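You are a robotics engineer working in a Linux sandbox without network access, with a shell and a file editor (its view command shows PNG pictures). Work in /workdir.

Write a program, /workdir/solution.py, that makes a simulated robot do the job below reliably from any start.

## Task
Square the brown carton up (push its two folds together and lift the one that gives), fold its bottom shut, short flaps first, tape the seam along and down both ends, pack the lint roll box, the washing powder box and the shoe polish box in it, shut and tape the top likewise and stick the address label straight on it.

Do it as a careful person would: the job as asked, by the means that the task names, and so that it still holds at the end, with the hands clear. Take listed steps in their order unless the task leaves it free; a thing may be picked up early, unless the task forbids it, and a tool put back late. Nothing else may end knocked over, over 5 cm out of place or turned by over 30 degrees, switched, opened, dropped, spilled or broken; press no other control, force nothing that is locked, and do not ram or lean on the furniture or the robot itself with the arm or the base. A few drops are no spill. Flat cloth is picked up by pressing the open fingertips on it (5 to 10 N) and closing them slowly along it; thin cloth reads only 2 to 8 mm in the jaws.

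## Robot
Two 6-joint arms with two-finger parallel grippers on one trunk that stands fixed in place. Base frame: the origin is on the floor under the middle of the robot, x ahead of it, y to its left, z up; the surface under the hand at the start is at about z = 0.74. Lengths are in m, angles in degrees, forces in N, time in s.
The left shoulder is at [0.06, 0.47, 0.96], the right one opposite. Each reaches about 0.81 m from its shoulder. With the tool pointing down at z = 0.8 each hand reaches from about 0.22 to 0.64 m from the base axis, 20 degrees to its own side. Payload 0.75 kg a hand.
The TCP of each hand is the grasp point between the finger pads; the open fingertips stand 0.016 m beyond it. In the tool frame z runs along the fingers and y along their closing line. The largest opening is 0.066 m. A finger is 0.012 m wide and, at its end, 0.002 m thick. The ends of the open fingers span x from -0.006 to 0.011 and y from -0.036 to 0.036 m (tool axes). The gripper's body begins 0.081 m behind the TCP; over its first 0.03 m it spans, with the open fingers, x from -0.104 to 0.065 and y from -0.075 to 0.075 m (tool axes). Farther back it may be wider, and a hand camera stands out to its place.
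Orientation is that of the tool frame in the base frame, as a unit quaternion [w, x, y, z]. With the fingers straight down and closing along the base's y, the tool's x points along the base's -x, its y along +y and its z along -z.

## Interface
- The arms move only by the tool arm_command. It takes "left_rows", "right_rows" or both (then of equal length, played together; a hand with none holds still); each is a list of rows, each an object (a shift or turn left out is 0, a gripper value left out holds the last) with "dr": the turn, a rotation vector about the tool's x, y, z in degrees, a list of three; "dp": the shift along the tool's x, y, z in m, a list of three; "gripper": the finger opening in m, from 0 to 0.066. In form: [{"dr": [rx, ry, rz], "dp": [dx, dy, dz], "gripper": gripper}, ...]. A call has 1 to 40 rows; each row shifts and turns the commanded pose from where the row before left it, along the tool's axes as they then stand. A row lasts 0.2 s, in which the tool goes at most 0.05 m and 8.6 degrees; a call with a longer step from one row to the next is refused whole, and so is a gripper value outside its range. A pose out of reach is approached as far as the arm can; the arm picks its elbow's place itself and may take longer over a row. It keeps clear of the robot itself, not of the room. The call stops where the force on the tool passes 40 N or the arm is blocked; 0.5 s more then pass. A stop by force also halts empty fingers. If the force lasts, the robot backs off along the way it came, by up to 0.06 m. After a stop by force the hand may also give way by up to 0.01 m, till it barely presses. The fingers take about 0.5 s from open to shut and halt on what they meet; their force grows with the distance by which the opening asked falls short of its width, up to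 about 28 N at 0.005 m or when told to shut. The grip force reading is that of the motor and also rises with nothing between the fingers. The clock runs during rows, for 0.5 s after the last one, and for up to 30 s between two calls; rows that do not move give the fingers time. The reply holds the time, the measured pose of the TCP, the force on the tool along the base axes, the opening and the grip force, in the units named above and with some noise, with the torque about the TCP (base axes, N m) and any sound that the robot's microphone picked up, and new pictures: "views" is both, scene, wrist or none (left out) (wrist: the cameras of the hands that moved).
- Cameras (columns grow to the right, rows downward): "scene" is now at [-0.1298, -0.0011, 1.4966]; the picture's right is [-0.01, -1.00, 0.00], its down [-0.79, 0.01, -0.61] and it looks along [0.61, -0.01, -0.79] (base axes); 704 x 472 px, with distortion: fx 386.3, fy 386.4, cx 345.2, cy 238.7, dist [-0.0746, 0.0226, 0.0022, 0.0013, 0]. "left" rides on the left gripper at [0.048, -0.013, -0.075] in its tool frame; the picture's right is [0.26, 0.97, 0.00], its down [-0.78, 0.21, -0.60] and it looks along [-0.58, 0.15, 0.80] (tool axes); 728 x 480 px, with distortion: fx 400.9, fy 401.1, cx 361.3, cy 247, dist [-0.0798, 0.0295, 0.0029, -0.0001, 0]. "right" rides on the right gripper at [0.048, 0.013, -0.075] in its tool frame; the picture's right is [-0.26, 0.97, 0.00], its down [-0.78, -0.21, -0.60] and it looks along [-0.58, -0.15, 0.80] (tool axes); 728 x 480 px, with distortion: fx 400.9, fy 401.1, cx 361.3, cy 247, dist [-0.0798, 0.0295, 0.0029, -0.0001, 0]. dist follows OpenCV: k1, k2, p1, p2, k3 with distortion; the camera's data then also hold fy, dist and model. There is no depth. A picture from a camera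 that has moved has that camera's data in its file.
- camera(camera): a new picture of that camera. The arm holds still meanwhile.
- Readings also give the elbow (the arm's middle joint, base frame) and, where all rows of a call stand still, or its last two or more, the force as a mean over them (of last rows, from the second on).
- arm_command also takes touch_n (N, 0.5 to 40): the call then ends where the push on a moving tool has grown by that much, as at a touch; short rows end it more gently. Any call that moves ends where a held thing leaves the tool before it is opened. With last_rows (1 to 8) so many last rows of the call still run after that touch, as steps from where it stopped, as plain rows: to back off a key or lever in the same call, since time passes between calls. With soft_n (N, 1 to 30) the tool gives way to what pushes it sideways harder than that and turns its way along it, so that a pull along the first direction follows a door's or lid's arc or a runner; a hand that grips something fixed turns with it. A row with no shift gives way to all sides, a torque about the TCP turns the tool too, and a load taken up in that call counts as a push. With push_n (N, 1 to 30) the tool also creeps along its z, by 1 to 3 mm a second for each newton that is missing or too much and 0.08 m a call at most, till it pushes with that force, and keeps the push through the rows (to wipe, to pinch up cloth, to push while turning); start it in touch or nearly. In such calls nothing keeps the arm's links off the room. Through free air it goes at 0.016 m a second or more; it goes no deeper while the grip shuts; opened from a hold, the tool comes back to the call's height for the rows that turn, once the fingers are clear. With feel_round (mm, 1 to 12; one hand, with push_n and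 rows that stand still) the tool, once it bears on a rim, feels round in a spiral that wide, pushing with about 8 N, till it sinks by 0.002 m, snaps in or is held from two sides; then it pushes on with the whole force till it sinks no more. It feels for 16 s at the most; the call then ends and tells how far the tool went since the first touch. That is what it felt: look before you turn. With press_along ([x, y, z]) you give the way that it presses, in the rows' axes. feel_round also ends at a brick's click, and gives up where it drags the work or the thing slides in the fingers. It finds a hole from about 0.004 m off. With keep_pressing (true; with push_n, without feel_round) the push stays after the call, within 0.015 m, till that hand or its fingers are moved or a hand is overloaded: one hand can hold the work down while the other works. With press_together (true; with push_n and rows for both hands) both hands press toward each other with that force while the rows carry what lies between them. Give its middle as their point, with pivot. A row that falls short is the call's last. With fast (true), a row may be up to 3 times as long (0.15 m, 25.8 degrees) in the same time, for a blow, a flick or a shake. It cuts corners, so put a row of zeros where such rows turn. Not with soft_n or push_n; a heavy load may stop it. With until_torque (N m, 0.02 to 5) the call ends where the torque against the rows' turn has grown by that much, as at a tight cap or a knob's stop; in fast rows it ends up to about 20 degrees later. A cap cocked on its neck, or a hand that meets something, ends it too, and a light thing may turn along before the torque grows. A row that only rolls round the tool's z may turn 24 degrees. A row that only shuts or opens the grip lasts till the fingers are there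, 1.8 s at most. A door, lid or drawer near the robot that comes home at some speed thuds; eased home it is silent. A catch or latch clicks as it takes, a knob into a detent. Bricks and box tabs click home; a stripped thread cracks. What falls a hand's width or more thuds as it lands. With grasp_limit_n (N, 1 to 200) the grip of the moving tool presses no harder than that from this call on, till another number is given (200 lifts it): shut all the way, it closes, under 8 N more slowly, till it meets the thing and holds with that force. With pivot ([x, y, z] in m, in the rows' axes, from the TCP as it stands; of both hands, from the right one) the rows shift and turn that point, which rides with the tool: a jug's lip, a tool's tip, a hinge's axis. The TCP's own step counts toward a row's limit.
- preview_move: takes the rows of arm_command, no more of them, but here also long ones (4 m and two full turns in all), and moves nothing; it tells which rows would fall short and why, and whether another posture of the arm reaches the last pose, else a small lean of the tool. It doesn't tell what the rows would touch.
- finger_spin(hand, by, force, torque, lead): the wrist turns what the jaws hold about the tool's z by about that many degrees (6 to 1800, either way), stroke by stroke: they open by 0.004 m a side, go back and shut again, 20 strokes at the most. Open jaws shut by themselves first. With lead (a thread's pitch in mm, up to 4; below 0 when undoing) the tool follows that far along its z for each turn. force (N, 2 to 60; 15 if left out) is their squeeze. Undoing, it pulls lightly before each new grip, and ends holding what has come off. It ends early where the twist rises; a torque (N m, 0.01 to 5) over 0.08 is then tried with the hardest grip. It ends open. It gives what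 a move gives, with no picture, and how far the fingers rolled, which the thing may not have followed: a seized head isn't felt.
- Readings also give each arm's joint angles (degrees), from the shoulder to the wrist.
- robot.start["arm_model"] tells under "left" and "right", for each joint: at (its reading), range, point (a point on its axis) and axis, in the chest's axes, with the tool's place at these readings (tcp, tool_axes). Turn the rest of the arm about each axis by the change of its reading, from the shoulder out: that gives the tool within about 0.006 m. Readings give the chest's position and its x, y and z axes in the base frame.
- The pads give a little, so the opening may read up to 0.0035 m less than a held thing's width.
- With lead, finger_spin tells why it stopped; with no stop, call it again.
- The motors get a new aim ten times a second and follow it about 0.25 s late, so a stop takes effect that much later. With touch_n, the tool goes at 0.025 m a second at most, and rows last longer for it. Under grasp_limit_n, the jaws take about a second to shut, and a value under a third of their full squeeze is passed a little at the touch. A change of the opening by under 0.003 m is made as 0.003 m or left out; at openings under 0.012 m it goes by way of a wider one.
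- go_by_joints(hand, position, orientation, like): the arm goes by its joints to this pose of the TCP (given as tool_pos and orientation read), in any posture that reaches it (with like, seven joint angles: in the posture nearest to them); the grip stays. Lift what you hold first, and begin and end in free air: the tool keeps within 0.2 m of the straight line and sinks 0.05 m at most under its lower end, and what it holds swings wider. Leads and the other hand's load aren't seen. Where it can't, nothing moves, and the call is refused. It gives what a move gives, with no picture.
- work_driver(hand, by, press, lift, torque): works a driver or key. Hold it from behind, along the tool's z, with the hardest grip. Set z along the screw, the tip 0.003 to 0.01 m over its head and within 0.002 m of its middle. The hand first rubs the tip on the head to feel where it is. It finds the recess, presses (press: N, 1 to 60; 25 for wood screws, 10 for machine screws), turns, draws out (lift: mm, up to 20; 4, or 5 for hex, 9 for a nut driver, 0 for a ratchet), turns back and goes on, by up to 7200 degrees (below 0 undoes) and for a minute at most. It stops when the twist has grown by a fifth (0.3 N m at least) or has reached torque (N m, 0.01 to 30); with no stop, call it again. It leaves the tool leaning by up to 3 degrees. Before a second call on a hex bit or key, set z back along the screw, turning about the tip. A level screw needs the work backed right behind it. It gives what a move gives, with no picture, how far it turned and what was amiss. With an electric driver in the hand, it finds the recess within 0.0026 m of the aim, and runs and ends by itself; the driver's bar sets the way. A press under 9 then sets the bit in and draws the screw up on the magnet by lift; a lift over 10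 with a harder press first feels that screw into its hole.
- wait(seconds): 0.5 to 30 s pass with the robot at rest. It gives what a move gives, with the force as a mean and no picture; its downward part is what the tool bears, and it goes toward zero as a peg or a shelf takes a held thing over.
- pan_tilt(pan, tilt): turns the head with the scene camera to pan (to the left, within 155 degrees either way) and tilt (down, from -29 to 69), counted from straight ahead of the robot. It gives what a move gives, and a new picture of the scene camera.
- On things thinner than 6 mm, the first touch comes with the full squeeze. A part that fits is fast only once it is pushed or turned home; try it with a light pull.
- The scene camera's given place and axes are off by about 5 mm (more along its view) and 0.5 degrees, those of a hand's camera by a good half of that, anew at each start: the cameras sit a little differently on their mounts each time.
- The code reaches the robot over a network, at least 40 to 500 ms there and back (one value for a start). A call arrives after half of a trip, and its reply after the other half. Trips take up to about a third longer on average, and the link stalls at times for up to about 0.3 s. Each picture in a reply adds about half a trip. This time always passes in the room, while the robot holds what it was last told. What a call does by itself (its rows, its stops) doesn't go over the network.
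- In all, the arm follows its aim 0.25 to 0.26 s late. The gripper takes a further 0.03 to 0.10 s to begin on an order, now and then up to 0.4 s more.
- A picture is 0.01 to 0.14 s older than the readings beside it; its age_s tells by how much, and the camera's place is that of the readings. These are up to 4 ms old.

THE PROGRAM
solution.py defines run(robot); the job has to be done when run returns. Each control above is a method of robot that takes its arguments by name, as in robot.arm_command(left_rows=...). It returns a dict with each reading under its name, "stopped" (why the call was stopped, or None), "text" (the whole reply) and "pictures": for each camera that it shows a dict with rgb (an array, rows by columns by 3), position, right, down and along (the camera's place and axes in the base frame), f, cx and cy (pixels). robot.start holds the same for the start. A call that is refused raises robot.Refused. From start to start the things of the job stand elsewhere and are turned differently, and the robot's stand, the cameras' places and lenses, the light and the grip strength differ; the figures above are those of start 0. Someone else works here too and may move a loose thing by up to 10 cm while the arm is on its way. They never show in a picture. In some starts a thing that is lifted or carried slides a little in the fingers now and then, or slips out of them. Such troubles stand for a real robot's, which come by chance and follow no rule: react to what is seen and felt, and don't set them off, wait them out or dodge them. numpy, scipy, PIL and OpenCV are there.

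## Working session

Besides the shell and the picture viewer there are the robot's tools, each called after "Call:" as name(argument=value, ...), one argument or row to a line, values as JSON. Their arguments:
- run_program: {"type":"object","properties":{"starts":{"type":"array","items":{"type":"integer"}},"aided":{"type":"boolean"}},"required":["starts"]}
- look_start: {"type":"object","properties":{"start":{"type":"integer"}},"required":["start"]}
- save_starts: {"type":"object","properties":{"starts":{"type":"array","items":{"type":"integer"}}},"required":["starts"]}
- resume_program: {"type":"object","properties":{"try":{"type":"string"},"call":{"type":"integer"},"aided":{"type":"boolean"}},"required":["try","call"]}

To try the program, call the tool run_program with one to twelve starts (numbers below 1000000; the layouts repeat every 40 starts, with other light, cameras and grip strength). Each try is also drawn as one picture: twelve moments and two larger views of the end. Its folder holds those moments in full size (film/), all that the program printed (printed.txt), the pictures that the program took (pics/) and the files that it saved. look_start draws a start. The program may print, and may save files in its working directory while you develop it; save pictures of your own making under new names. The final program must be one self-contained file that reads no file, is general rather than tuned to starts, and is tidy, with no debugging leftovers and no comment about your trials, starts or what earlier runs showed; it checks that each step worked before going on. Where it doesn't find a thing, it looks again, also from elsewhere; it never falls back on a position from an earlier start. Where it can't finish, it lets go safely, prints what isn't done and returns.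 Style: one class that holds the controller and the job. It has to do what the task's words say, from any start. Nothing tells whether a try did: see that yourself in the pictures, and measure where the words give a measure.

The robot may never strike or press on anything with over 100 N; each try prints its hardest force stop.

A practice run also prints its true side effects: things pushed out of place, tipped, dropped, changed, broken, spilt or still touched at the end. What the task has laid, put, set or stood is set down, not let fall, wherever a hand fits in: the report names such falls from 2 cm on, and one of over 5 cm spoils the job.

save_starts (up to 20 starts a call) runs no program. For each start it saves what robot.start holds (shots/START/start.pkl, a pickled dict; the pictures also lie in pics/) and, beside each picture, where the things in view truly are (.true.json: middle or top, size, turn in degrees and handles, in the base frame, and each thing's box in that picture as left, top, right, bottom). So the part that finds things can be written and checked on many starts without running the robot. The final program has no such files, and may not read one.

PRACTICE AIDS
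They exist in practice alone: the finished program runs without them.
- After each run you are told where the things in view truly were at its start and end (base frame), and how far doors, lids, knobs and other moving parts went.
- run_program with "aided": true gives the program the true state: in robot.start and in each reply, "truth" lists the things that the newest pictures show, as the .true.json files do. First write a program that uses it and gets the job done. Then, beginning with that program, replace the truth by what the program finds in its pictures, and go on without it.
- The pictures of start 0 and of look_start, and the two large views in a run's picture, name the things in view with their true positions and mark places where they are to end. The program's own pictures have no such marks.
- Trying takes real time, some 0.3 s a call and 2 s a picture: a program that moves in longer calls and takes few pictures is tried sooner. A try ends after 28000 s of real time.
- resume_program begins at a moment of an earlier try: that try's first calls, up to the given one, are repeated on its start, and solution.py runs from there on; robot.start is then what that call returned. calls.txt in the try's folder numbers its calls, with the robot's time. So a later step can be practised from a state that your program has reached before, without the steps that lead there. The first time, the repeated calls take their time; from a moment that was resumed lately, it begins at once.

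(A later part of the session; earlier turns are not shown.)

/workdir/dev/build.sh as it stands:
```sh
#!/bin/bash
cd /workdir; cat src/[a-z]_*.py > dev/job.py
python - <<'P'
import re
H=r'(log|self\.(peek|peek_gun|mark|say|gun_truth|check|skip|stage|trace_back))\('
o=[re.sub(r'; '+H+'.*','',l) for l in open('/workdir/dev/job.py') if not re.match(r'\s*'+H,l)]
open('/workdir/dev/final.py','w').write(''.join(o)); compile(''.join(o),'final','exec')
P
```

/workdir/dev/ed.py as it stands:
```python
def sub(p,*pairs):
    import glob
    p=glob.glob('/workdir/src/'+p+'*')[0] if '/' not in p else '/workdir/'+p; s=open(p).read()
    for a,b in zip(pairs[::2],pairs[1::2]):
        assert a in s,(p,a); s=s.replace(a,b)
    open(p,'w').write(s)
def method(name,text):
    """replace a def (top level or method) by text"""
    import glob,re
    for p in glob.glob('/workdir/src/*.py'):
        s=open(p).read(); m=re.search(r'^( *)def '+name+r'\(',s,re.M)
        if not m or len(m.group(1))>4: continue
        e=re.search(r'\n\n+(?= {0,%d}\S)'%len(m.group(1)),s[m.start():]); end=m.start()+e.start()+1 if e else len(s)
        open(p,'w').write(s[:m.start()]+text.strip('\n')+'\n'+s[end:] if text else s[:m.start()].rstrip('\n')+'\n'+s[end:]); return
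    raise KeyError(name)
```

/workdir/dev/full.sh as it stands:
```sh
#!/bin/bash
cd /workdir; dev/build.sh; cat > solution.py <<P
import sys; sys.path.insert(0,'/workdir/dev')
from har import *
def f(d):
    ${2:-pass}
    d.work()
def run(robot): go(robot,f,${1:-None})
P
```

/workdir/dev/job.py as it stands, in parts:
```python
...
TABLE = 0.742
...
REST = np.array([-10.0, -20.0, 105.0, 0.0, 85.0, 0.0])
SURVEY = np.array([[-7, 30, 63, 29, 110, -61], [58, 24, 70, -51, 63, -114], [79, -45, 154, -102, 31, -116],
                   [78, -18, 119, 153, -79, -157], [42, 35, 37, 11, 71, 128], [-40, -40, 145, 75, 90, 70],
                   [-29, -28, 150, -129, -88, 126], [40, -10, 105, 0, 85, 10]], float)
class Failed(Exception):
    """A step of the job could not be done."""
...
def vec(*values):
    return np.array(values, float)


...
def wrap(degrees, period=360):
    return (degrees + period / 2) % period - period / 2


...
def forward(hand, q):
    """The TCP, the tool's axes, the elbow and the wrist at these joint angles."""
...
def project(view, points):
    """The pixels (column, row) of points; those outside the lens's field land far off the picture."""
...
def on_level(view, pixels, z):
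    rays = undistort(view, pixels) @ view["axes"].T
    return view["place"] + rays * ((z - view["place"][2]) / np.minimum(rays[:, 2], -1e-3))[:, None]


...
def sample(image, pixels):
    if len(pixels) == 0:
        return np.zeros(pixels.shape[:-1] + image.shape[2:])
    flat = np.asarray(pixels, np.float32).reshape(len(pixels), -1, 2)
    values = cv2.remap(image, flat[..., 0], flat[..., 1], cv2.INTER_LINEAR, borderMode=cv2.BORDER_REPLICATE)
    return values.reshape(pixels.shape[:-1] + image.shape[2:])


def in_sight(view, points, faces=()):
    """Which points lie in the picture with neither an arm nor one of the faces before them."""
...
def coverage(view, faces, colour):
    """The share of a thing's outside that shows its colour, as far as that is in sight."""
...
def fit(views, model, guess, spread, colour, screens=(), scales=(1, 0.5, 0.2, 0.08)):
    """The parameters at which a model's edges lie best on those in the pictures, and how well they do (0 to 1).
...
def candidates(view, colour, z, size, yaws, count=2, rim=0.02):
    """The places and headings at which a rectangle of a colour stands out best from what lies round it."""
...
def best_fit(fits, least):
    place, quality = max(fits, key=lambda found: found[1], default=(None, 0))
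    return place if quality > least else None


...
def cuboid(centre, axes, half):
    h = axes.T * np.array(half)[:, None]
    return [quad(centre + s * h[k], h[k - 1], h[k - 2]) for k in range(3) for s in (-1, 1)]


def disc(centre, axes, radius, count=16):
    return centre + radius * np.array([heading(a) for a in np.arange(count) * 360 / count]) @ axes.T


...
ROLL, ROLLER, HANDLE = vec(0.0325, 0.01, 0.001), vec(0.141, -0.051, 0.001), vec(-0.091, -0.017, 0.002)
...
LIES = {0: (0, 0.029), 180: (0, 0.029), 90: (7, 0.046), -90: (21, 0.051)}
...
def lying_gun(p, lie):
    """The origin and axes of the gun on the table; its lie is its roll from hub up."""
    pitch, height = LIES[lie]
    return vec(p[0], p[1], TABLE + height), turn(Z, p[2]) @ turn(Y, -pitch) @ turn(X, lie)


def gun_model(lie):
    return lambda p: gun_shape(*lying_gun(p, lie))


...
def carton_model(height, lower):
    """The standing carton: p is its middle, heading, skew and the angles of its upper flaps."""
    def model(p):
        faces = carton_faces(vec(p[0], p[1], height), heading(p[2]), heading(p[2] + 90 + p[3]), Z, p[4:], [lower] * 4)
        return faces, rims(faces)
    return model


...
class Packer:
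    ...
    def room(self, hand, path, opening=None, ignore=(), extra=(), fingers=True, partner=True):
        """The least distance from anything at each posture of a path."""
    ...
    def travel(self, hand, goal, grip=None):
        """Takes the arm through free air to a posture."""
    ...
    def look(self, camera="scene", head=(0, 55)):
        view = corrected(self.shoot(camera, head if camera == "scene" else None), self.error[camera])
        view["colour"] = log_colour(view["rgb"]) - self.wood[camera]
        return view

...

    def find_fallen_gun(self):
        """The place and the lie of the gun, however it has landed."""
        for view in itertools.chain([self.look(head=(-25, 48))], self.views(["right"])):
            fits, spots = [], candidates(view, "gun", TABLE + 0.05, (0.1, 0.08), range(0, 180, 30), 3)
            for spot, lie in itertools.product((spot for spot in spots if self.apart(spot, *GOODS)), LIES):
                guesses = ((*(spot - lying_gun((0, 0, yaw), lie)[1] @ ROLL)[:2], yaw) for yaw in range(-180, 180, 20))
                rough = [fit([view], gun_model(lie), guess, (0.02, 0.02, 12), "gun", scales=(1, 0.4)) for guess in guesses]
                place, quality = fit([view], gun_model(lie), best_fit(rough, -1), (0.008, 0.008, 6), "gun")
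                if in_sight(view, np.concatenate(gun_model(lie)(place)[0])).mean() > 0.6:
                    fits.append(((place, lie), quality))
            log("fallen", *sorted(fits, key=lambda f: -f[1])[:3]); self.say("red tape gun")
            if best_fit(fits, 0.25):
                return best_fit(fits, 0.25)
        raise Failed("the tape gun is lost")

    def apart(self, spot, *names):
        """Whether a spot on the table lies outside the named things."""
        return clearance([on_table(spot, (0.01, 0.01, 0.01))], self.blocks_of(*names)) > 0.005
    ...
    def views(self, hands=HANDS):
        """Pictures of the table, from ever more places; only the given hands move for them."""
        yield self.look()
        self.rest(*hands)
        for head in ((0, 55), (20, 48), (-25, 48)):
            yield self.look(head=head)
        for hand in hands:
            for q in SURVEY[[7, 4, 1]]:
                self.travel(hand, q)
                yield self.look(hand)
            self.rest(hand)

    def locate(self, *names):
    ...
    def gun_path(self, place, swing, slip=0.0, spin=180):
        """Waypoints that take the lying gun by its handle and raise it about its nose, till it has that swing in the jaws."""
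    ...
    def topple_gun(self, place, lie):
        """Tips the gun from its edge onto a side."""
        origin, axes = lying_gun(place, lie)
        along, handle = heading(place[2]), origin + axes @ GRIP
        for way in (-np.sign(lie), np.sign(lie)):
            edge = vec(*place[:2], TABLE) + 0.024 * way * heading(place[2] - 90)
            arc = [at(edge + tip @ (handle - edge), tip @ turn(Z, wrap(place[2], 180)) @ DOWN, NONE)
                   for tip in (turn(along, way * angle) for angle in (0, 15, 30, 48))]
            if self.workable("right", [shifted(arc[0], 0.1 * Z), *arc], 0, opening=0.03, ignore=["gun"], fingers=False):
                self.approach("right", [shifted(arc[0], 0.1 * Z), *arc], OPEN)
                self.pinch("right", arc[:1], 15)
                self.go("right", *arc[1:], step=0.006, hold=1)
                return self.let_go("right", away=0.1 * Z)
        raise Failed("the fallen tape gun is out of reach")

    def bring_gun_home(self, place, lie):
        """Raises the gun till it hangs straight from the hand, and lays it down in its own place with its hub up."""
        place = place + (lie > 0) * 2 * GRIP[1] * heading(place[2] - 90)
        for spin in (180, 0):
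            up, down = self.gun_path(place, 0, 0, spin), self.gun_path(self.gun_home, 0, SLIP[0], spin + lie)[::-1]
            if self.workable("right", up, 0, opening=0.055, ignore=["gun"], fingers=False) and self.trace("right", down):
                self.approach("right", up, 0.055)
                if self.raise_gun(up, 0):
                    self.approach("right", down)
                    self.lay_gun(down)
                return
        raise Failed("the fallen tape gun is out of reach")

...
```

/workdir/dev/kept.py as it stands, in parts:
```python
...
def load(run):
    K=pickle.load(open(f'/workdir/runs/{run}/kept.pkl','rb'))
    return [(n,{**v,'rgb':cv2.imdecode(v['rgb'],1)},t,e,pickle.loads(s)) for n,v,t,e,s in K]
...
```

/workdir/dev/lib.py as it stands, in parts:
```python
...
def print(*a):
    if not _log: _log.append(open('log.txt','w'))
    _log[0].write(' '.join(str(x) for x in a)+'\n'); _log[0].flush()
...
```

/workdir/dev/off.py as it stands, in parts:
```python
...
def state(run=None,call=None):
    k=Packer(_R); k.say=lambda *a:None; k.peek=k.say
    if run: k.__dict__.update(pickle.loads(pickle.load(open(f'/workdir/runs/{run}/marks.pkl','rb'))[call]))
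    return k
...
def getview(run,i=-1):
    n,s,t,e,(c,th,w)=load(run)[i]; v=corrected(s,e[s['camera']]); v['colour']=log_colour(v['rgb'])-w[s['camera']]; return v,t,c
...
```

View /workdir/tmp/m.png

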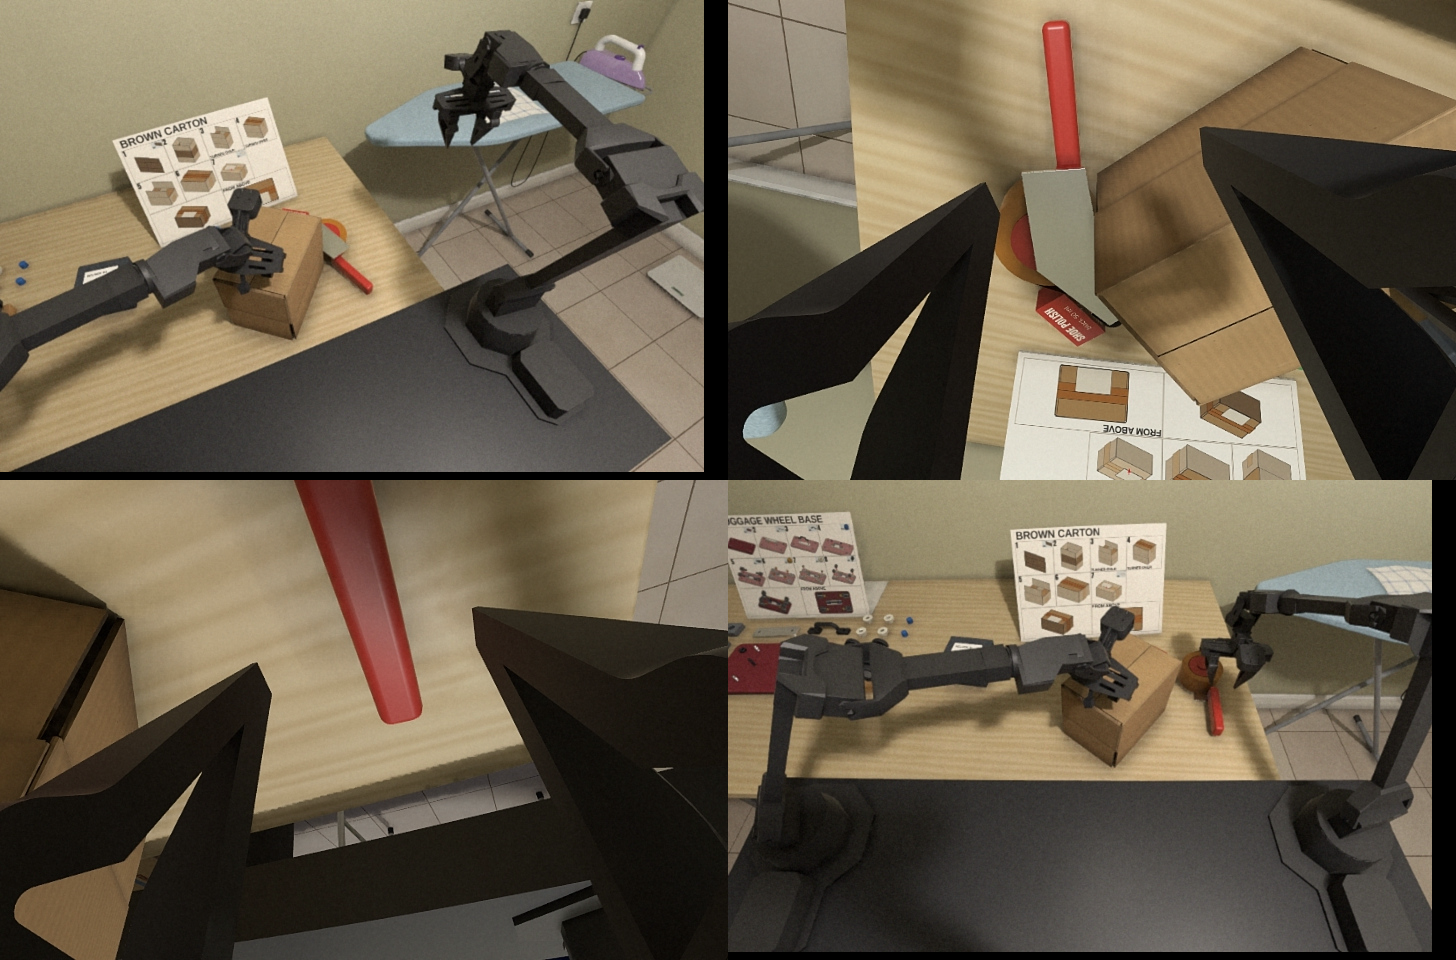

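```bash
cd /workdir/dev; cat > f1.py <<'E'
from off import *
import time
def fits_of(k,view,screens):
    fits=[]
    spots=candidates(view,"red",TABLE+0.035,(0.126,0.026),np.arange(0,180,10),2)
    for (x,y,yaw),lie,way in itertools.product(spots,LIES,(0,180)):
        guess=vec(x,y,yaw+way)-lying_gun((0,0,yaw+way),lie)[1]@HANDLE*(1,1,0)
        place,q=fit([view],gun_model(lie),guess,(0.012,0.012,8),"gun",screens)
        fits.append((place.round(3),lie,round(q,2),round(in_sight(view,np.concatenate(gun_model(lie)(place)[0]),screens).mean(),2)))
    return sorted(fits,key=lambda f:-f[2])
k=state('160_start52',262)
for run,I in (('160_start52',range(8)),('159_start52',(1,2,3,4,5,6,7))):
  for i in I:
    v,t,c=getview(run,i); g=t['red tape gun']; t0=time.time()
    F=fits_of(k,v,carton_model(k.height,k.lower)(c)[0])
    print(run,i,g['centre'],g['yaw'],*F[:3],round(time.time()-t0,1))
v,t,c=getview('160_start52',5); g=t['red tape gun']; o,A=lying_gun((*g['centre'][:2],g['yaw']),180)
for px in ((294,171),(358,169),(368,312),(391,326),(378,326),(308,271)): print((on_level(v,[px],TABLE+.054)[0]-o)@A)
E
python f1.py
```

```text
160_start52 0 [0.441, -0.272, 0.767] 19.0 (array([ 0.442, -0.271, 17.16 ]), 180, np.float64(0.46), np.float64(0.62)) (array([ 0.441, -0.271, 17.033]), 180, np.float64(0.45), np.float64(0.62)) (array([  0.251,  -0.292, 196.247]), 180, np.float64(0.41), np.float64(0.54)) 1.2
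160_start52 1 [0.441, -0.272, 0.767] 19.0 (array([ 0.441, -0.271, 16.963]), 180, np.float64(0.44), np.float64(0.62)) (array([ 0.441, -0.271, 17.452]), 180, np.float64(0.43), np.float64(0.62)) (array([  0.25 ,  -0.292, 196.067]), 180, np.float64(0.41), np.float64(0.54)) 1.2
160_start52 2 [0.441, -0.272, 0.767] 19.0 (array([ 0.441, -0.271, 16.915]), 180, np.float64(0.44), np.float64(0.62)) (array([ 0.441, -0.271, 17.382]), 180, np.float64(0.44), np.float64(0.62)) (array([  0.25 ,  -0.292, 196.067]), 180, np.float64(0.41), np.float64(0.54)) 1.3
160_start52 3 [0.441, -0.272, 0.767] 19.0 (array([ 0.439, -0.271, 17.115]), 180, np.float64(0.42), np.float64(0.61)) (array([ 0.439, -0.271, 17.182]), 180, np.float64(0.42), np.float64(0.61)) (array([ 0.432, -0.253, 20.55 ]), 90, np.float64(0.4), np.float64(0.47)) 1.2
160_start52 4 [0.441, -0.272, 0.767] 19.0 (array([ 0.442, -0.271, 17.08 ]), 180, np.float64(0.46), np.float64(0.62)) (array([ 0.441, -0.271, 17.17 ]), 180, np.float64(0.45), np.float64(0.62)) (array([  0.252,  -0.292, 196.209]), 180, np.float64(0.41), np.float64(0.56)) 1.2
160_start52 5 [0.441, -0.272, 0.767] 19.0 (array([  0.258,  -0.297, 198.071]), 180, np.float64(0.61), np.float64(0.3)) (array([  0.269,  -0.329, 198.169]), 0, np.float64(0.56), np.float64(0.33)) (array([ 0.442, -0.273, 17.99 ]), 180, np.float64(0.49), np.float64(0.65)) 1.2
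160_start52 6 [0.441, -0.272, 0.767] 19.0 (array([  0.523,  -0.303, 231.49 ]), 90, np.float64(0.25), np.float64(0.28)) (array([  0.531,  -0.311, 232.899]), 0, np.float64(0.24), np.float64(0.3)) (array([  0.531,  -0.311, 232.863]), 0, np.float64(0.24), np.float64(0.3)) 1.1
160_start52 7 [0.441, -0.272, 0.767] 19.0 0.1
159_start52 1 [0.486, -0.347, 0.769] -6.0 (array([  0.488,  -0.348, 352.823]), 0, np.float64(0.39), np.float64(0.79)) (array([  0.488,  -0.348, 352.861]), 0, np.float64(0.39), np.float64(0.79)) (array([  0.485,  -0.387, 351.339]), 180, np.float64(0.31), np.float64(0.65)) 1.2
159_start52 2 [0.486, -0.347, 0.769] -6.0 0.1
159_start52 3 [0.486, -0.347, 0.769] -6.0 0.1
159_start52 4 [0.486, -0.347, 0.769] -6.0 0.1
159_start52 5 [0.486, -0.347, 0.769] -6.0 0.1
159_start52 6 [0.486, -0.347, 0.769] -6.0 0.1
159_start52 7 [0.486, -0.347, 0.769] -6.0 (array([  0.524,  -0.277, 222.161]), -90, np.float64(0.15), np.float64(0.59)) (array([ 0.624, -0.161, 54.377]), 90, np.float64(0.14), np.float64(0.84)) (array([ 0.641, -0.126, 52.316]), 0, np.float64(0.14), np.float64(0.61)) 1.2
[-0.0435  0.0218 -0.025 ]
[-0.0415 -0.0334 -0.025 ]
[ 0.1301 -0.0318 -0.025 ]
[ 0.1541 -0.0566 -0.025 ]
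[ 0.1532 -0.0418 -0.025 ]
[ 0.0678  0.0259 -0.025 ]
```

```bash
cd /workdir/dev; python - <<'E'
from ed import *
method('find_fallen_gun','''
    def find_fallen_gun(self):
        """The place and the lie of the gun, however it has landed."""
        screens = carton_model(self.height, self.lower)(self.carton)[0]
        for view in self.views(["right"]):
            fits, handles = [], candidates(view, "red", TABLE + 0.035, (0.126, 0.026), np.arange(0, 180, 10))
            for (x, y, yaw), lie, way in itertools.product(handles, LIES, (0, -180)):
                guess = vec(x, y, yaw + way) - lying_gun((0, 0, yaw + way), lie)[1] @ HANDLE * (1, 1, 0)
                place, quality = fit([view], gun_model(lie), guess, (0.012, 0.012, 8), "gun", screens)
                faces = gun_model(lie)(place)[0]
                if coverage(view, cuboid(np.mean(faces[:2], (0, 1)), np.eye(3), (0.035, 0.035, 0.02)), "gun") > 0.08:
                    fits.append(((place, lie), quality * in_sight(view, np.concatenate(faces), screens).mean()))
            log("fallen", *sorted(fits, key=lambda f: -f[1])[:3]); self.say("red tape gun")
            if best_fit(fits, 0.2):
                return best_fit(fits, 0.2)
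        raise Failed("the tape gun is lost")
''')
sub('e_','''            for q in SURVEY[[7, 4, 1]]:
                self.travel(hand, q)
                yield self.look(hand)
''','''            for q in SURVEY[[7, 4, 1]]:
                if self.room(hand, [q])[0] > 0.03:
                    self.travel(hand, q)
                    yield self.look(hand)
''')
E
./build.sh; cat > f1.py <<'E'
from off import *
import glob,os
job.log=lambda *a:setattr(job,'last',a)
def test(k,run,i):
    v,t,c=getview(run,i); g=t['red tape gun']; k.carton=c; k.views=lambda h:[v]
    try: p,lie=k.find_fallen_gun(); e=f"{lie} {((p[:2]-g['centre'][:2])*1000).round()} {wrap(p[2]-g['yaw']):.0f}"
    except Failed: e='lost'
    F=job.last[1:]; other=[f for f in F if f[0][1]!=F[0][0][1]]
    print(run,i,g['tilt'],e,[(f[0][1],round(float(f[1]),2)) for f in F])
k=state('160_start52',262)
for i in range(6): test(k,'160_start52',i)
for r in sorted(glob.glob('/workdir/runs/14[2-9]*')+glob.glob('/workdir/runs/15[0-2]*')):
    run=r.split('/')[-1]
    if not os.path.exists(r+'/kept.pkl'): continue
    L=load(run); I=[]
    for i,(n,s,t,e,x) in enumerate(L):
        g=t.get('red tape gun')
        if s['camera']=='scene' and g and x[0] is not None and 125<x[0][2]<150 and x[0][6]>80 and g['centre'][2]<.775 and np.linalg.norm(s['arms'][1][0,:3]-forward('right',REST)[0])<.07: I.append(i)
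    for i in I[:1]+I[1:][-1:]: test(k,run,i)
E
python f1.py
```

```text
160_start52 0 176 90 [-173.  -39.] 176 [(90, 0.23)]
160_start52 1 176 90 [-173.  -37.] 175 [(90, 0.23), (90, 0.23)]
160_start52 2 176 90 [-174.  -37.] 175 [(90, 0.23), (90, 0.23)]
160_start52 3 176 90 [-175.  -38.] 175 [(90, 0.21)]
160_start52 4 176 90 [-172.  -39.] 176 [(90, 0.23)]
160_start52 5 176 180 [ 1. -1.] -1 [(180, 0.32), (0, 0.08), (-90, 0.08)]
142_start45 49 0 0 [ 4. -1.] -0 [(0, 0.37), (0, 0.37), (90, 0.22)]
142_start45 51 0 0 [ 4. -1.] -0 [(0, 0.38), (0, 0.37), (90, 0.23)]
147_start48 3 0 0 [ 2. -3.] -0 [(0, 0.41), (0, 0.41), (90, 0.27)]
147_start48 5 0 0 [ 2. -3.] -0 [(0, 0.41), (0, 0.41), (90, 0.27)]
152_start51 44 0 0 [-2. -6.] -1 [(0, 0.41), (0, 0.4), (90, 0.32)]
152_start51 52 0 0 [-3. -7.] -1 [(0, 0.4), (0, 0.4), (90, 0.33)]
152_start53 44 0 0 [2. 3.] -0 [(0, 0.37), (0, 0.37), (90, 0.25)]
152_start53 46 0 0 [2. 2.] -0 [(0, 0.37), (0, 0.37), (90, 0.25)]
```

```bash
cd /workdir/dev; python - <<'E'
from ed import *
sub('e_','''                faces = gun_model(lie)(place)[0]
                if coverage(view, cuboid(np.mean(faces[:2], (0, 1)), np.eye(3), (0.035, 0.035, 0.02)), "gun") > 0.08:
                    fits.append(((place, lie), quality * in_sight(view, np.concatenate(faces), screens).mean()))
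''','''                origin, axes = lying_gun(place, lie)
                roll = disc(origin + axes @ ROLL, axes, 0.035)
                not_wood = np.abs(sample(view["colour"], project(view, roll))[:, :2]).sum(1) > 0.15
                fits.append(((place, lie), quality * np.mean(not_wood & in_sight(view, roll, screens))))
''')
E
./build.sh; sed -i 's/and 125<x\[0\]\[2\]<150 and x\[0\]\[6\]>80 and g\[.centre.\]\[2\]<.775 and np.linalg.norm(s\[.arms.\]\[1\]\[0,:3\]-forward(.right.,REST)\[0\])<.07/and 125<x[0][2]<150 and x[0][6]>60 and g["centre"][2]<.775 and np.linalg.norm(s["arms"][1][0,:3]-forward("right",REST)[0])<.1/' f1.py; python f1.py
```

```text
160_start52 0 176 180 [1. 1.] -2 [(180, 0.23), (180, 0.23), (90, 0.13)]
160_start52 1 176 180 [0. 1.] -2 [(180, 0.25), (180, 0.24), (90, 0.13)]
160_start52 2 176 180 [0. 1.] -2 [(180, 0.25), (180, 0.25), (90, 0.13)]
160_start52 3 176 180 [-2.  1.] -2 [(180, 0.21), (180, 0.21), (90, 0.12)]
160_start52 4 176 180 [1. 1.] -2 [(180, 0.23), (180, 0.23), (90, 0.13)]
160_start52 5 176 180 [ 1. -1.] -1 [(180, 0.49), (90, 0.36), (-90, 0.33)]
142_start45 49 0 0 [ 4. -1.] -0 [(0, 0.41), (0, 0.41), (-90, 0.22)]
142_start45 51 0 0 [ 4. -1.] -0 [(0, 0.41), (0, 0.41), (-90, 0.22)]
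147_start48 3 0 0 [ 2. -3.] -0 [(0, 0.41), (0, 0.41), (-90, 0.23)]
147_start48 5 0 0 [ 2. -3.] -0 [(0, 0.41), (0, 0.41), (-90, 0.23)]
152_start51 44 0 0 [-2. -6.] -1 [(0, 0.45), (0, 0.44), (90, 0.3)]
152_start51 52 0 0 [-3. -7.] -1 [(0, 0.44), (0, 0.44), (90, 0.29)]
152_start53 44 0 0 [2. 3.] -0 [(0, 0.41), (0, 0.41), (90, 0.28)]
152_start53 46 0 0 [2. 2.] -0 [(0, 0.41), (0, 0.41), (-90, 0.25)]
```

```bash
cd /workdir/dev; python - <<'E'
from ed import *
sub('i_','up, down = self.gun_path(place, 0, 0, spin), self.gun_path(self.gun_home, 0, SLIP[0], spin + lie)[::-1]','up, down = self.gun_path(place, 0, -0.025, spin), self.gun_path(self.gun_home, 0, SLIP[0] - 0.025, spin + lie)[::-1]')
E
cd /workdir; dev/full.sh None "d.spy=0"; cat src/g_square.py src/f_boxes.py
```

```text
    # Squaring the carton up

    def shutting_place(self):
        room = [clearance(self.blocks_of("gun", "label"), [on_table(place, (2 * LONG, 2 * SHORT, 0.1)),
                                                           on_table(place, (0.36, 0.07, 0.1))]) for place in SHUTTING]
        return SHUTTING[np.minimum(room, 0.035).argmax()]

    def at_folds(self, place, gap=0.0, lift=0.0, angle=0.0, push=0.0):
        """Waypoints with a fingertip at each fold of the flat carton, as it opens by an angle."""
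        along, fold = heading(place[2]), 0.15 * (Z * sin(angle) + heading(place[2]) * (1 - cos(angle)))
        middle, thrust = vec(*place[:2], TABLE + lift), push * unit(FLAT[0] * along - fold)
        return {hand: at(middle - SIDE[hand] * along * (FLAT[0] / 2 + gap) + rise,
                         frame(SIDE[hand] * along * sin(lean) - Z * cos(lean), y=along), FOLD_TIP[hand], SIDE[hand] * thrust)
                for hand, lean, rise in (("left", max(10, angle - 50), (0.003 + 0.0001 * angle) * Z), ("right", 6, fold + 0.008 * Z))}

    def at_corners(self, tube, gap=0.0, lift=0.0, effort=0.0):
        """Waypoints with the left fingertips behind the opened carton's left fold, and the right ones astride its right fold."""
        along, angle = heading(tube[2]), tube[3]
        push, press = (effort * np.interp(angle, (30, 75, 92, 128), forces) for forces in ((5, 5, 5, 0), (2, 4, 19, 13)))
        corner = vec(*tube[:2], TABLE + 0.006 + lift) - 0.112 * along + 0.152 * (Z * sin(angle) - along * cos(angle))
        inward = 0.035 + 0.02 * cos(max(angle, 60)) / sin(max(angle, 60)) - gap
        return {"left": loaded(self.at_folds(tube[:3] - FOLD_SHIFT * along, gap, lift, angle)["left"], -(push + effort) * along),
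                "right": at(corner + inward * along, frame(along * sin(30) - Z * cos(30), y=along),
                            vec(0.0025, CORNER_OPENING["right"] / 2, 0.016), push * along - press * Z)}

    def opening_paths(self, place):
        return self.each_hand([self.at_folds(place, 0.014, 0.07)] + [self.at_folds(place, 0.014, 0.01, angle) for angle in (0, 25, 50, 72)])

    def raising_paths(self, tube, goal):
        return self.each_hand([self.at_corners(tube, 0.012, 0.05), self.at_corners(tube, 0.012, 0.01), self.at_corners(goal, 0.012, 0.01)])

    def squarable(self, place):
        """Whether the arms can open the flat carton at a place, raise it there and stand it up."""
        opened, square = (vec(*(place + shift * heading(place[2])), angle) for shift, angle in ((FOLD_SHIFT, 22), (-0.01, 92)))
        return (all(self.workable(hand, paths[hand], ignore=["flat", *GOODS], opening=FOLD_OPENING[hand])
                    for paths in (self.opening_paths(place), self.raising_paths(opened, square)) for hand in HANDS)
                and self.workable("right", self.standing_path(vec(*(place - 0.04 * heading(place[2])), 80))))

    def squaring_zones(self, place):
        """The parts of the table that are needed to bring the flat carton to a place, square it there and stand it up."""
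        shutting = self.shutting_place()
        return ([blocks("flat", via)[0] for via in np.linspace(self.things["flat"], place, 5)[1:]]
                + [on_table(place, (0.45, 0.06, 0.1)), on_table((STANDING + shutting) / 2, (0.26, 0.2, 0.1))])

    def squaring_place(self, bother):
        """The place to square the carton at: clear of the gun, the feeder and most boxes, and worth the bother of sliding it."""
        start, fixed, choices = self.things["flat"], self.blocks_of("gun", "label"), []
        least = min(0.008, clearance(fixed, blocks("flat", start)))
        grid = itertools.product(np.arange(0.34, 0.43, 0.02), np.arange(-0.18, 0.03, 0.015), range(78, 126, 6))
        for place in [start, *np.array(list(grid))]:
            zones = self.squaring_zones(place)
            if place[0] > 0.332 and footprint(zones[3])[:, 0].min() > 0.19 and clearance(fixed, zones[3:]) > 0:
                in_the_way = sum(clearance(self.blocks_of(name), zones) < 0.002 for name in GOODS)
                choices.append((in_the_way + max(0, 2 - clearance(fixed, zones[3:]) / 0.01) + abs(place[2] - 100) / 100
                                + max(0, least - clearance(fixed, zones)) / 0.003 + abs(place[1] + 0.08) * 3
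                                + bother * (place is not start), tuple(place)))
        for _, place in sorted(choices):
            if self.squarable(vec(*place)):
                return vec(*place)
        raise Failed("there is no room to square the carton")

    def make_room(self):
        """Clears the boxes away and slides the flat carton to where it can be squared."""
        for bother in (0.4, 0.8, 1.5, 2, 3, 5, 9, 20):
            place, shutting = self.squaring_place(bother), self.shutting_place()
            self.clear(self.squaring_zones(place) + [on_table(place, (0.1, 0.07, 0.1), (0.22, 0)),
                                                     on_table(shutting, (0.26, 0.19, 0.1)), on_table(shutting, (0.38, 0.08, 0.1))])
            if np.all(np.abs(place - self.things["flat"]) < (0.008, 0.008, 3)):
                return
            self.slide("flat", place)
        raise Failed("the flat carton doesn't get to a free place")

    def open_up(self, push):
        """Pushes the folds together and lifts the right one; false if the carton stays flat.

        Only a push on the upper layer opens it, so the right hand's inner finger rests on top as a depth gauge."""
        before = self.things["flat"]
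        for hand, path in self.opening_paths(before).items():
            self.approach(hand, path, FOLD_OPENING[hand])
        if not self.refine("flat", "scene", *HANDS) or np.linalg.norm(self.things["flat"][:2] - before[:2]) > 0.012:
            return False
        place = self.things["flat"]
        self.together(self.at_folds(place, 0.014, 0.01))
        self.settle(*HANDS, within=0.0015)
        self.move({hand: [loaded(low, -2 * Z)] for hand, low in self.at_folds(place, 0.014, -0.008).items()}, step=0.005, hold=2)
        lifts = {hand: self.pose(hand)[0][2] - low[0][2] for hand, low in self.at_folds(place).items()}
        log("lifts", lifts)

        def fold(stages, down=0.0):
            self.move({hand: [loaded(self.at_folds(place, 0, lifts[hand], *stage)[hand], -down * Z * (hand == "right"))
                              for stage in stages] for hand in HANDS}, step=0.005, hold=1)

        fold([(0, 3)], 2)
        fold([(0, push)], 2)
        fold([(6, push), (12, push), (20, 12), (30, 7), (45, 5), (60, 5), (72, 4)]); self.peek()
        fold([(60, 2), (45, 0), (35, 0)])
        self.together(*(self.at_folds(place, 0.012, lift, 35) for lift in (0.005, 0.06)))
        self.things["tube"] = vec(*(place + FOLD_SHIFT * heading(place[2])), 22)
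        self.enclose_tube()
        return self.find_tube() > 12

    def enclose_tube(self):
        self.obstacles["carton"] = bounds(tube_model(self.things["tube"])[0], self.things["tube"][2])

    def tube_stayed(self):
        """Measures the carton on its side past the arms; false if it is no longer where it was."""
        before = self.things["tube"]
        place, quality = fit_card(self.look(), tube_model, [before], (0.02, 0.02, 8, 10))
        log("tube", place, quality); self.say()
        stayed = quality > 0.15 and np.all(np.abs(place - before) < (0.015, 0.015, 7, 10))
        if stayed:
            self.things["tube"] = (before + place) / 2
        return stayed

    def find_tube(self):
        """Measures the carton on its side with the arms out of the way, and tells by what angle it is open."""
        self.rest(*HANDS)
        guesses = [vec(*self.things["tube"][:3], angle) for angle in (4, 18, 32, 50, 70, 85, 100)]
        for view in self.views():
            place, quality = fit_card(view, tube_model, guesses, (0.02, 0.02, 8, 10), search=True)
            log("found tube", place, quality); self.say()
            if quality > 0.18:
                self.things["tube"] = place
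                self.enclose_tube()
                return place[3]
        raise Failed("the carton is lost from sight")

    def overbend(self, end):
        """Raises the opened carton by its folds, then carries its top past square and back, so that the creases stay square."""
        def stages():
            tube = self.things["tube"]
            along = heading(tube[2])
            shift = np.clip(along @ (tube[:3] - self.things["flat"]) + 0.01, 0, max(0, 75 - tube[3]) * 0.004)
            return np.r_[np.linspace(tube, (*(tube[:3] - shift * along), 75), 6), [(*(tube[:3] - shift * along), 92)]]

        for hand, path in self.raising_paths(*stages()[[0, -1]]).items():
            self.approach(hand, path, CORNER_OPENING[hand])
        if not self.tube_stayed():
            return
        tubes = stages()
        along = heading(tubes[0, 2])
        self.together(self.at_corners(tubes[0], 0.012, 0.01))
        self.settle(*HANDS)
        self.together(self.at_corners(tubes[0], 0.012), self.at_corners(tubes[0]), step=0.005, hold=1); self.peek()
        self.together(*(self.at_corners(tube, effort=1) for tube in tubes), step=0.006, hold=1); self.peek()
        self.go("left", *(shifted(self.aim["left"], out * along + up * Z) for out, up in ((0.01, 0.01), (0.03, 0.1), (0.14, 0.16))))
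        self.go("right", *(self.at_corners(vec(*tubes[-1, :3], angle), effort=1)["right"] for angle in np.linspace(100, end, 5)), step=0.008, hold=1); self.peek()
        self.go("right", *(self.at_corners(vec(*tubes[-1, :3], angle), gap, lift)["right"] for angle, gap, lift in
                           ((120, 0, 0), (105, 0, 0), (92, 0.003, 0.003), (92, 0.025, 0.06))), step=0.008)

    def square_up(self):
        for push in (14, 14, 16, 16, 18, 20):
            self.make_room()
            if self.open_up(push):
                break
            self.rest(*HANDS)
            self.forget("carton")
            self.locate("flat", *GOODS)
        else:
            raise Failed("the carton stays flat")
        self.forget("flat"); self.mark("opened")
        for end, within in ((130, 16), (136, 20), (140, 25), (140, 28)):
            self.overbend(end)
            if abs(self.find_tube() - 90) < within:
                return
        raise Failed("the carton doesn't stay square")

    def standing_path(self, tube):
        """The right hand's waypoints that lift the carton by its upper bottom flap and stand it on its top flaps."""
        along, ahead = heading(tube[2]), heading(tube[2] - 90)
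        first = vec(*tube[:2], TABLE + 0.003) + 0.153 * (Z * sin(tube[3]) - along * cos(tube[3])) - 0.104 * ahead
        last = vec(*STANDING[:2], 0) + SHORT * heading(STANDING[2] - 100)

        def hold(point, yaw, pitch):
            return at(point, turn(Z, yaw - 90) @ turn(Y, pitch) @ frame(X, x=-Y), NONE)

        path = [hold(first - 0.07 * ahead + 0.03 * Z, tube[2], 35), hold(first, tube[2], 35)]
        for share, pitch, z in ((0.06, 50, 0.23), (0.23, 70, 0.28), (0.5, 88, 0.285), (0.9, 100, 0.26), (1, 98, 0.236),
                                (1, 92, 0.229), (1, 85, 0.285)):
            point = first + (last - first) * share
            path.append(hold(vec(*point[:2], TABLE + z), tube[2] + (STANDING[2] - tube[2]) * share, pitch))
        return path

    def stand_up(self):
        for _ in range(4):
            self.approach("right", self.standing_path(self.things["tube"]), OPEN)
            if self.tube_stayed():
                path = self.standing_path(self.things["tube"])
                self.pinch("right", path[:2])
                if self.width("right") > 0.001 and self.go("right", *path[2:-1], step=0.012, angle=4, hold=1):
                    self.set_grip("right", 0.05)
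                    self.go("right", path[-1])
                    break
                self.let_go("right", away=0.03 * Z - 0.05 * self.aim["right"][1][:, 2])
            self.find_tube()
        self.stand(STANDING, 0)
        self.carton[3] = -12
        self.find_carton()

    # Sliding and carrying things

    def sliding(self, name, goal, hand, spot):
        """Waypoints that slide a thing to a goal with the fingertips pressed on a spot of its top, if the hand can do that."""
        start, top = self.things[name], TABLE + (GOODS[name][1][2] if name in GOODS else 0.006)
        ends = [vec(*place[:2], top) + turn(Z, place[2] - start[2]) @ spot for place in (start, goal)]
        for (pitch, spin), skew in itertools.product(DRAGGING, (0, 25, -25, 45, -45)):
            axes = sloping(heading(azimuth(ends[0] - shoulder(hand)) + skew), pitch) @ turn(Z, spin)
            path = [at(ends[0] + 0.045 * Z, axes), *(at(end, axes, force=-6 * Z) for end in ends), at(ends[1] + 0.045 * Z, axes)]
            if min(ends[0][0], ends[1][0]) > 0.22 and self.workable(hand, path, opening=0, ignore=[name]):
                return path
        return None

    def plan_slide(self, name, goal):
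        """The paths by which one hand slides a box, or both hands the flat carton, to a goal."""
        start = self.things[name]
        if name in GOODS:
            paths = ((hand, self.sliding(name, goal, hand, 0.012 * heading(azimuth(start - goal)))) for hand in HANDS)
            return next(({hand: path} for hand, path in paths if path), None)
        paths = {}
        for hand, out, near in itertools.product(HANDS, (0.155, 0.13, 0.1), (0, -0.05, 0.05)):
            paths[hand] = paths.get(hand) or self.sliding(name, goal, hand, turn(Z, start[2]) @ vec(-out * SIDE[hand], near, 0))
        return paths if all(paths.values()) else None

    def slide(self, name, goal):
        paths, before = self.plan_slide(name, goal), self.things[name]
        if paths is None:
            raise Failed("the carton is out of reach")
        for hand, path in paths.items():
            self.approach(hand, path, 0)
        if not self.refine(name, "scene") or np.linalg.norm((self.things[name] - before)[:2]) > 0.015:
            self.look_again(name)
            if np.linalg.norm((self.things[name] - before)[:2]) > 0.015:
                return
            for hand, path in paths.items():
                self.approach(hand, path)
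        self.move({hand: [shifted(path[1], 0.015 * Z)] for hand, path in paths.items()})
        self.settle(*paths)
        self.move({hand: [shifted(path[1], NONE), path[1]] for hand, path in paths.items()}, step=0.008, hold=1)
        self.move({hand: path[2:3] for hand, path in paths.items()}, step=0.006, angle=2, hold=1)
        self.settle(*paths, but=[Z], within=0.004)
        self.move({hand: [shifted(path[2], NONE), path[3]] for hand, path in paths.items()}, step=0.01)
        self.note(name, goal); log("slid", name, before, goal)
        self.look_again(name); self.say(name)

    def look_again(self, name, hand=None):
        """Measures a thing with the camera of a hand that has just let it go, or else searches for it."""
        there = hand and self.refine(name, hand)
        self.rest(*HANDS)
        if not there:
            self.locate(name)

    def holding(self, place, grip, lift=0.0):
        """The waypoint at which a hand with this grip has its box at a place."""
        axes = turn(Z, place[2])
        return at(vec(*place[:2], TABLE + lift) + axes @ grip[0], axes @ grip[1], NONE)

    def box_grips(self, name, place, leans=LEANS, least=0.001, zones=()):
        """The hands and tool poses (in the box's axes) that can take a box at a place."""
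        size = GOODS[name][1]
        for lean, way, hand in itertools.product(leans, (0, 180), sorted(HANDS, key=lambda hand: SIDE[hand] * place[1])):
            back = np.interp(lean, (-45, -10, 10, 20, 25, 45), (-0.015, 0, 0, -0.011, 0.008, 0.015))
            grip = turn(Z, way) @ vec(-back, 0, size[2] - 0.008), turn(Z, way) @ turn(Y, -lean) @ DOWN
            low = self.holding(place, grip)
            if inverse(hand, low, 0.015) and self.workable(hand, [shifted(low, 0.06 * Z), low], least, opening=OPEN, ignore=[name], extra=zones):
                yield hand, grip

    def plan_carry(self, name, choices, ignore=()):
        """The first of the choices of hand, grip and goal that works, with the least height at which the box gets there."""
        start, size = self.things[name], GOODS[name][1]
        others = [box for key, box in self.obstacles.items() if not key.startswith(name)]
        for hand, grip, goal in choices:
            goal = vec(*goal[:2], start[2] + wrap(goal[2] - start[2]))
            way = [on_table(place, size) for place in np.linspace(start, goal, 12)]
            lift = 0.015 + max([0] + [box[0][2] + box[2][2] + 0.005 - TABLE for box in others if clearance(way, [box]) < 0.01])
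            path = [self.holding(place, grip, z) for place, z in
                    ((start, 0.06), (start, 0), (start, lift), (goal, lift), (goal, 0), (goal, max(lift, 0.06)))]
            if self.trace(hand, path[-2:]) and self.workable(hand, path, 0.001, opening=OPEN, ignore=[name, *ignore]):
                return hand, grip, goal, lift, path
        return None

    def lies_well(self, name, place, zones, leans, spare=0.0):
        """Whether a box at a place is outside the zones, and a hand can take it there with one of the leans, if any are given."""
        return (clearance([on_table(place, GOODS[name][1])], zones) > 0.002 + spare
                and (not leans or any(self.box_grips(name, place, leans, 0.001 + 0.7 * spare, zones))))

    def parking(self, name, zones, leans):
        """Choices of hand, grip and goal that bring a box to a free place where it lies well, the nearest first."""
        start, size = self.things[name], GOODS[name][1]
        grips = list(self.box_grips(name, start))
        others = self.blocks_of(*(set(SHAPES) - {name}), "carton", "other work")
        spots = [vec(x, y) for x in np.arange(0.275, 0.66, 0.015) for y in np.arange(-0.38, 0.37, 0.02)]
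        spots.sort(key=lambda spot: np.linalg.norm(spot - start[:2]) + (abs(spot[1]) < 0.13) + 0.2 * (spot[1] < -0.35))
        for twists, spot, hand in itertools.product(((0, 35, -35), (70, -70, 105, -105)), spots, {hand: None for hand, _ in grips}):
            outward = spot - shoulder(hand)[:2]
            for goal in (vec(*spot, 0.7 * azimuth(outward) + twist) for twist in twists):
                if (np.linalg.norm(outward) < (0.6 if leans == PACKING_LEANS else 0.69) and clearance([on_table(goal, size)], others) > 0.025
                        and self.lies_well(name, goal, zones, leans, 0.01)):
                    yield from ((hand, grip, goal + 180 * Z * (grip[1][0, 0] > 0)) for owner, grip in grips if owner == hand)

    def sliding_place(self, name, zones, leans):
        """The nearest place to which a box can be slid so that it lies well, even if it stays a little behind."""
        start, size = self.things[name], GOODS[name][1]
        others = self.blocks_of(*(set(SHAPES) - {name}), "carton")
        least = min(0.012, clearance(self.blocks_of(name), others) - 0.002)
        for distance, way in itertools.product((0.04, 0.07, 0.1, 0.14, 0.18), range(60, 420, 15)):
            change = distance * heading(way)
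            if (clearance([on_table(start + change * share, size) for share in np.linspace(0.2, 1, 5)], others) > least
                    and all(self.lies_well(name, start + change - lag * heading(way), zones, leans, 0.004) for lag in (0, 0.015))
                    and self.plan_slide(name, start + change)):
                return start + change
        return None

    def take_box(self, name, hand, grip, path):
        """Grips a box and lifts it a little; false if it is no longer there."""
        size = GOODS[name][1]
        self.approach(hand, path, OPEN)
        if not self.refine(name, hand):
            return False
        low = self.holding(self.things[name], grip)
        if not self.trace(hand, [self.aim[hand], shifted(low, 0.04 * Z), low, *path[2:]], self.aim_joints[hand]):
            return False
        self.go(hand, shifted(low, 0.04 * Z))
        self.settle(hand, within=0.0015)
        if self.go(hand, shifted(low, 0.028 * Z)) and self.go(hand, low, step=0.005, touch_n=22):
            self.settle(hand)
            self.set_grip(hand, 0, 10)
        if not size[2] - 0.006 < self.width(hand) < size[1] + 0.004:
            self.let_go(hand)
            return False
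        self.forget(name)
        self.way_back[hand] = [shifted(low, 0.06 * Z), low]
        body = rod(vec(size[1] - size[0], 0, size[2]) / 2, vec(size[0] - size[1], 0, size[2]) / 2, size[1] / 2, 3)
        self.held[hand], self.payload[hand] = placed(body, (-grip[1].T @ grip[0], grip[1].T)), (1.0, NONE)
        return True

    def let_go(self, hand, opening=OPEN, away=0.06 * Z):
        self.held[hand], self.payload[hand] = np.zeros((0, 4)), (0.0, NONE)
        self.way_back.pop(hand, None)
        self.set_grip(hand, opening)
        self.shift(hand, away)

    def carry_box(self, name, hand, grip, goal, lift, path):
        if self.take_box(name, hand, grip, path):
            if self.go(hand, *path[2:4], shifted(path[4], 0.01 * Z), step=0.015, angle=5):
                self.go(hand, path[4], step=0.005)
            self.let_go(hand)
            self.note(name, goal); log("carried", name, goal); self.peek(name)
        self.look_again(name, hand)

    def move_box(self, name, *demands):
        """Carries or slides a box so that it meets an earlier demand (zones and leans) than it does now; false if it can't."""
        for demand in itertools.takewhile(lambda demand: not self.lies_well(name, self.things[name], *demand), demands):
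            plan = self.plan_carry(name, self.parking(name, *demand))
            if plan:
                self.carry_box(name, *plan)
                return True
            goal = self.sliding_place(name, *demand)
            if goal is not None:
                self.slide(name, goal)
                return True
        return False

    def boxes_in(self, zones):
        """The boxes on the table that reach into the zones, from right to left."""
        return sorted((name for name in GOODS if name in self.things and not self.lies_well(name, self.things[name], zones, None)),
                      key=lambda name: self.things[name][1])

    def clear(self, zones):
        """Takes the boxes out of the zones."""
        for _ in range(8):
            if not any(self.move_box(name, (zones, None), ([], LEANS)) for name in self.boxes_in(zones)):
                break
        if self.boxes_in(zones):
            raise Failed("the boxes can't be cleared away")
```

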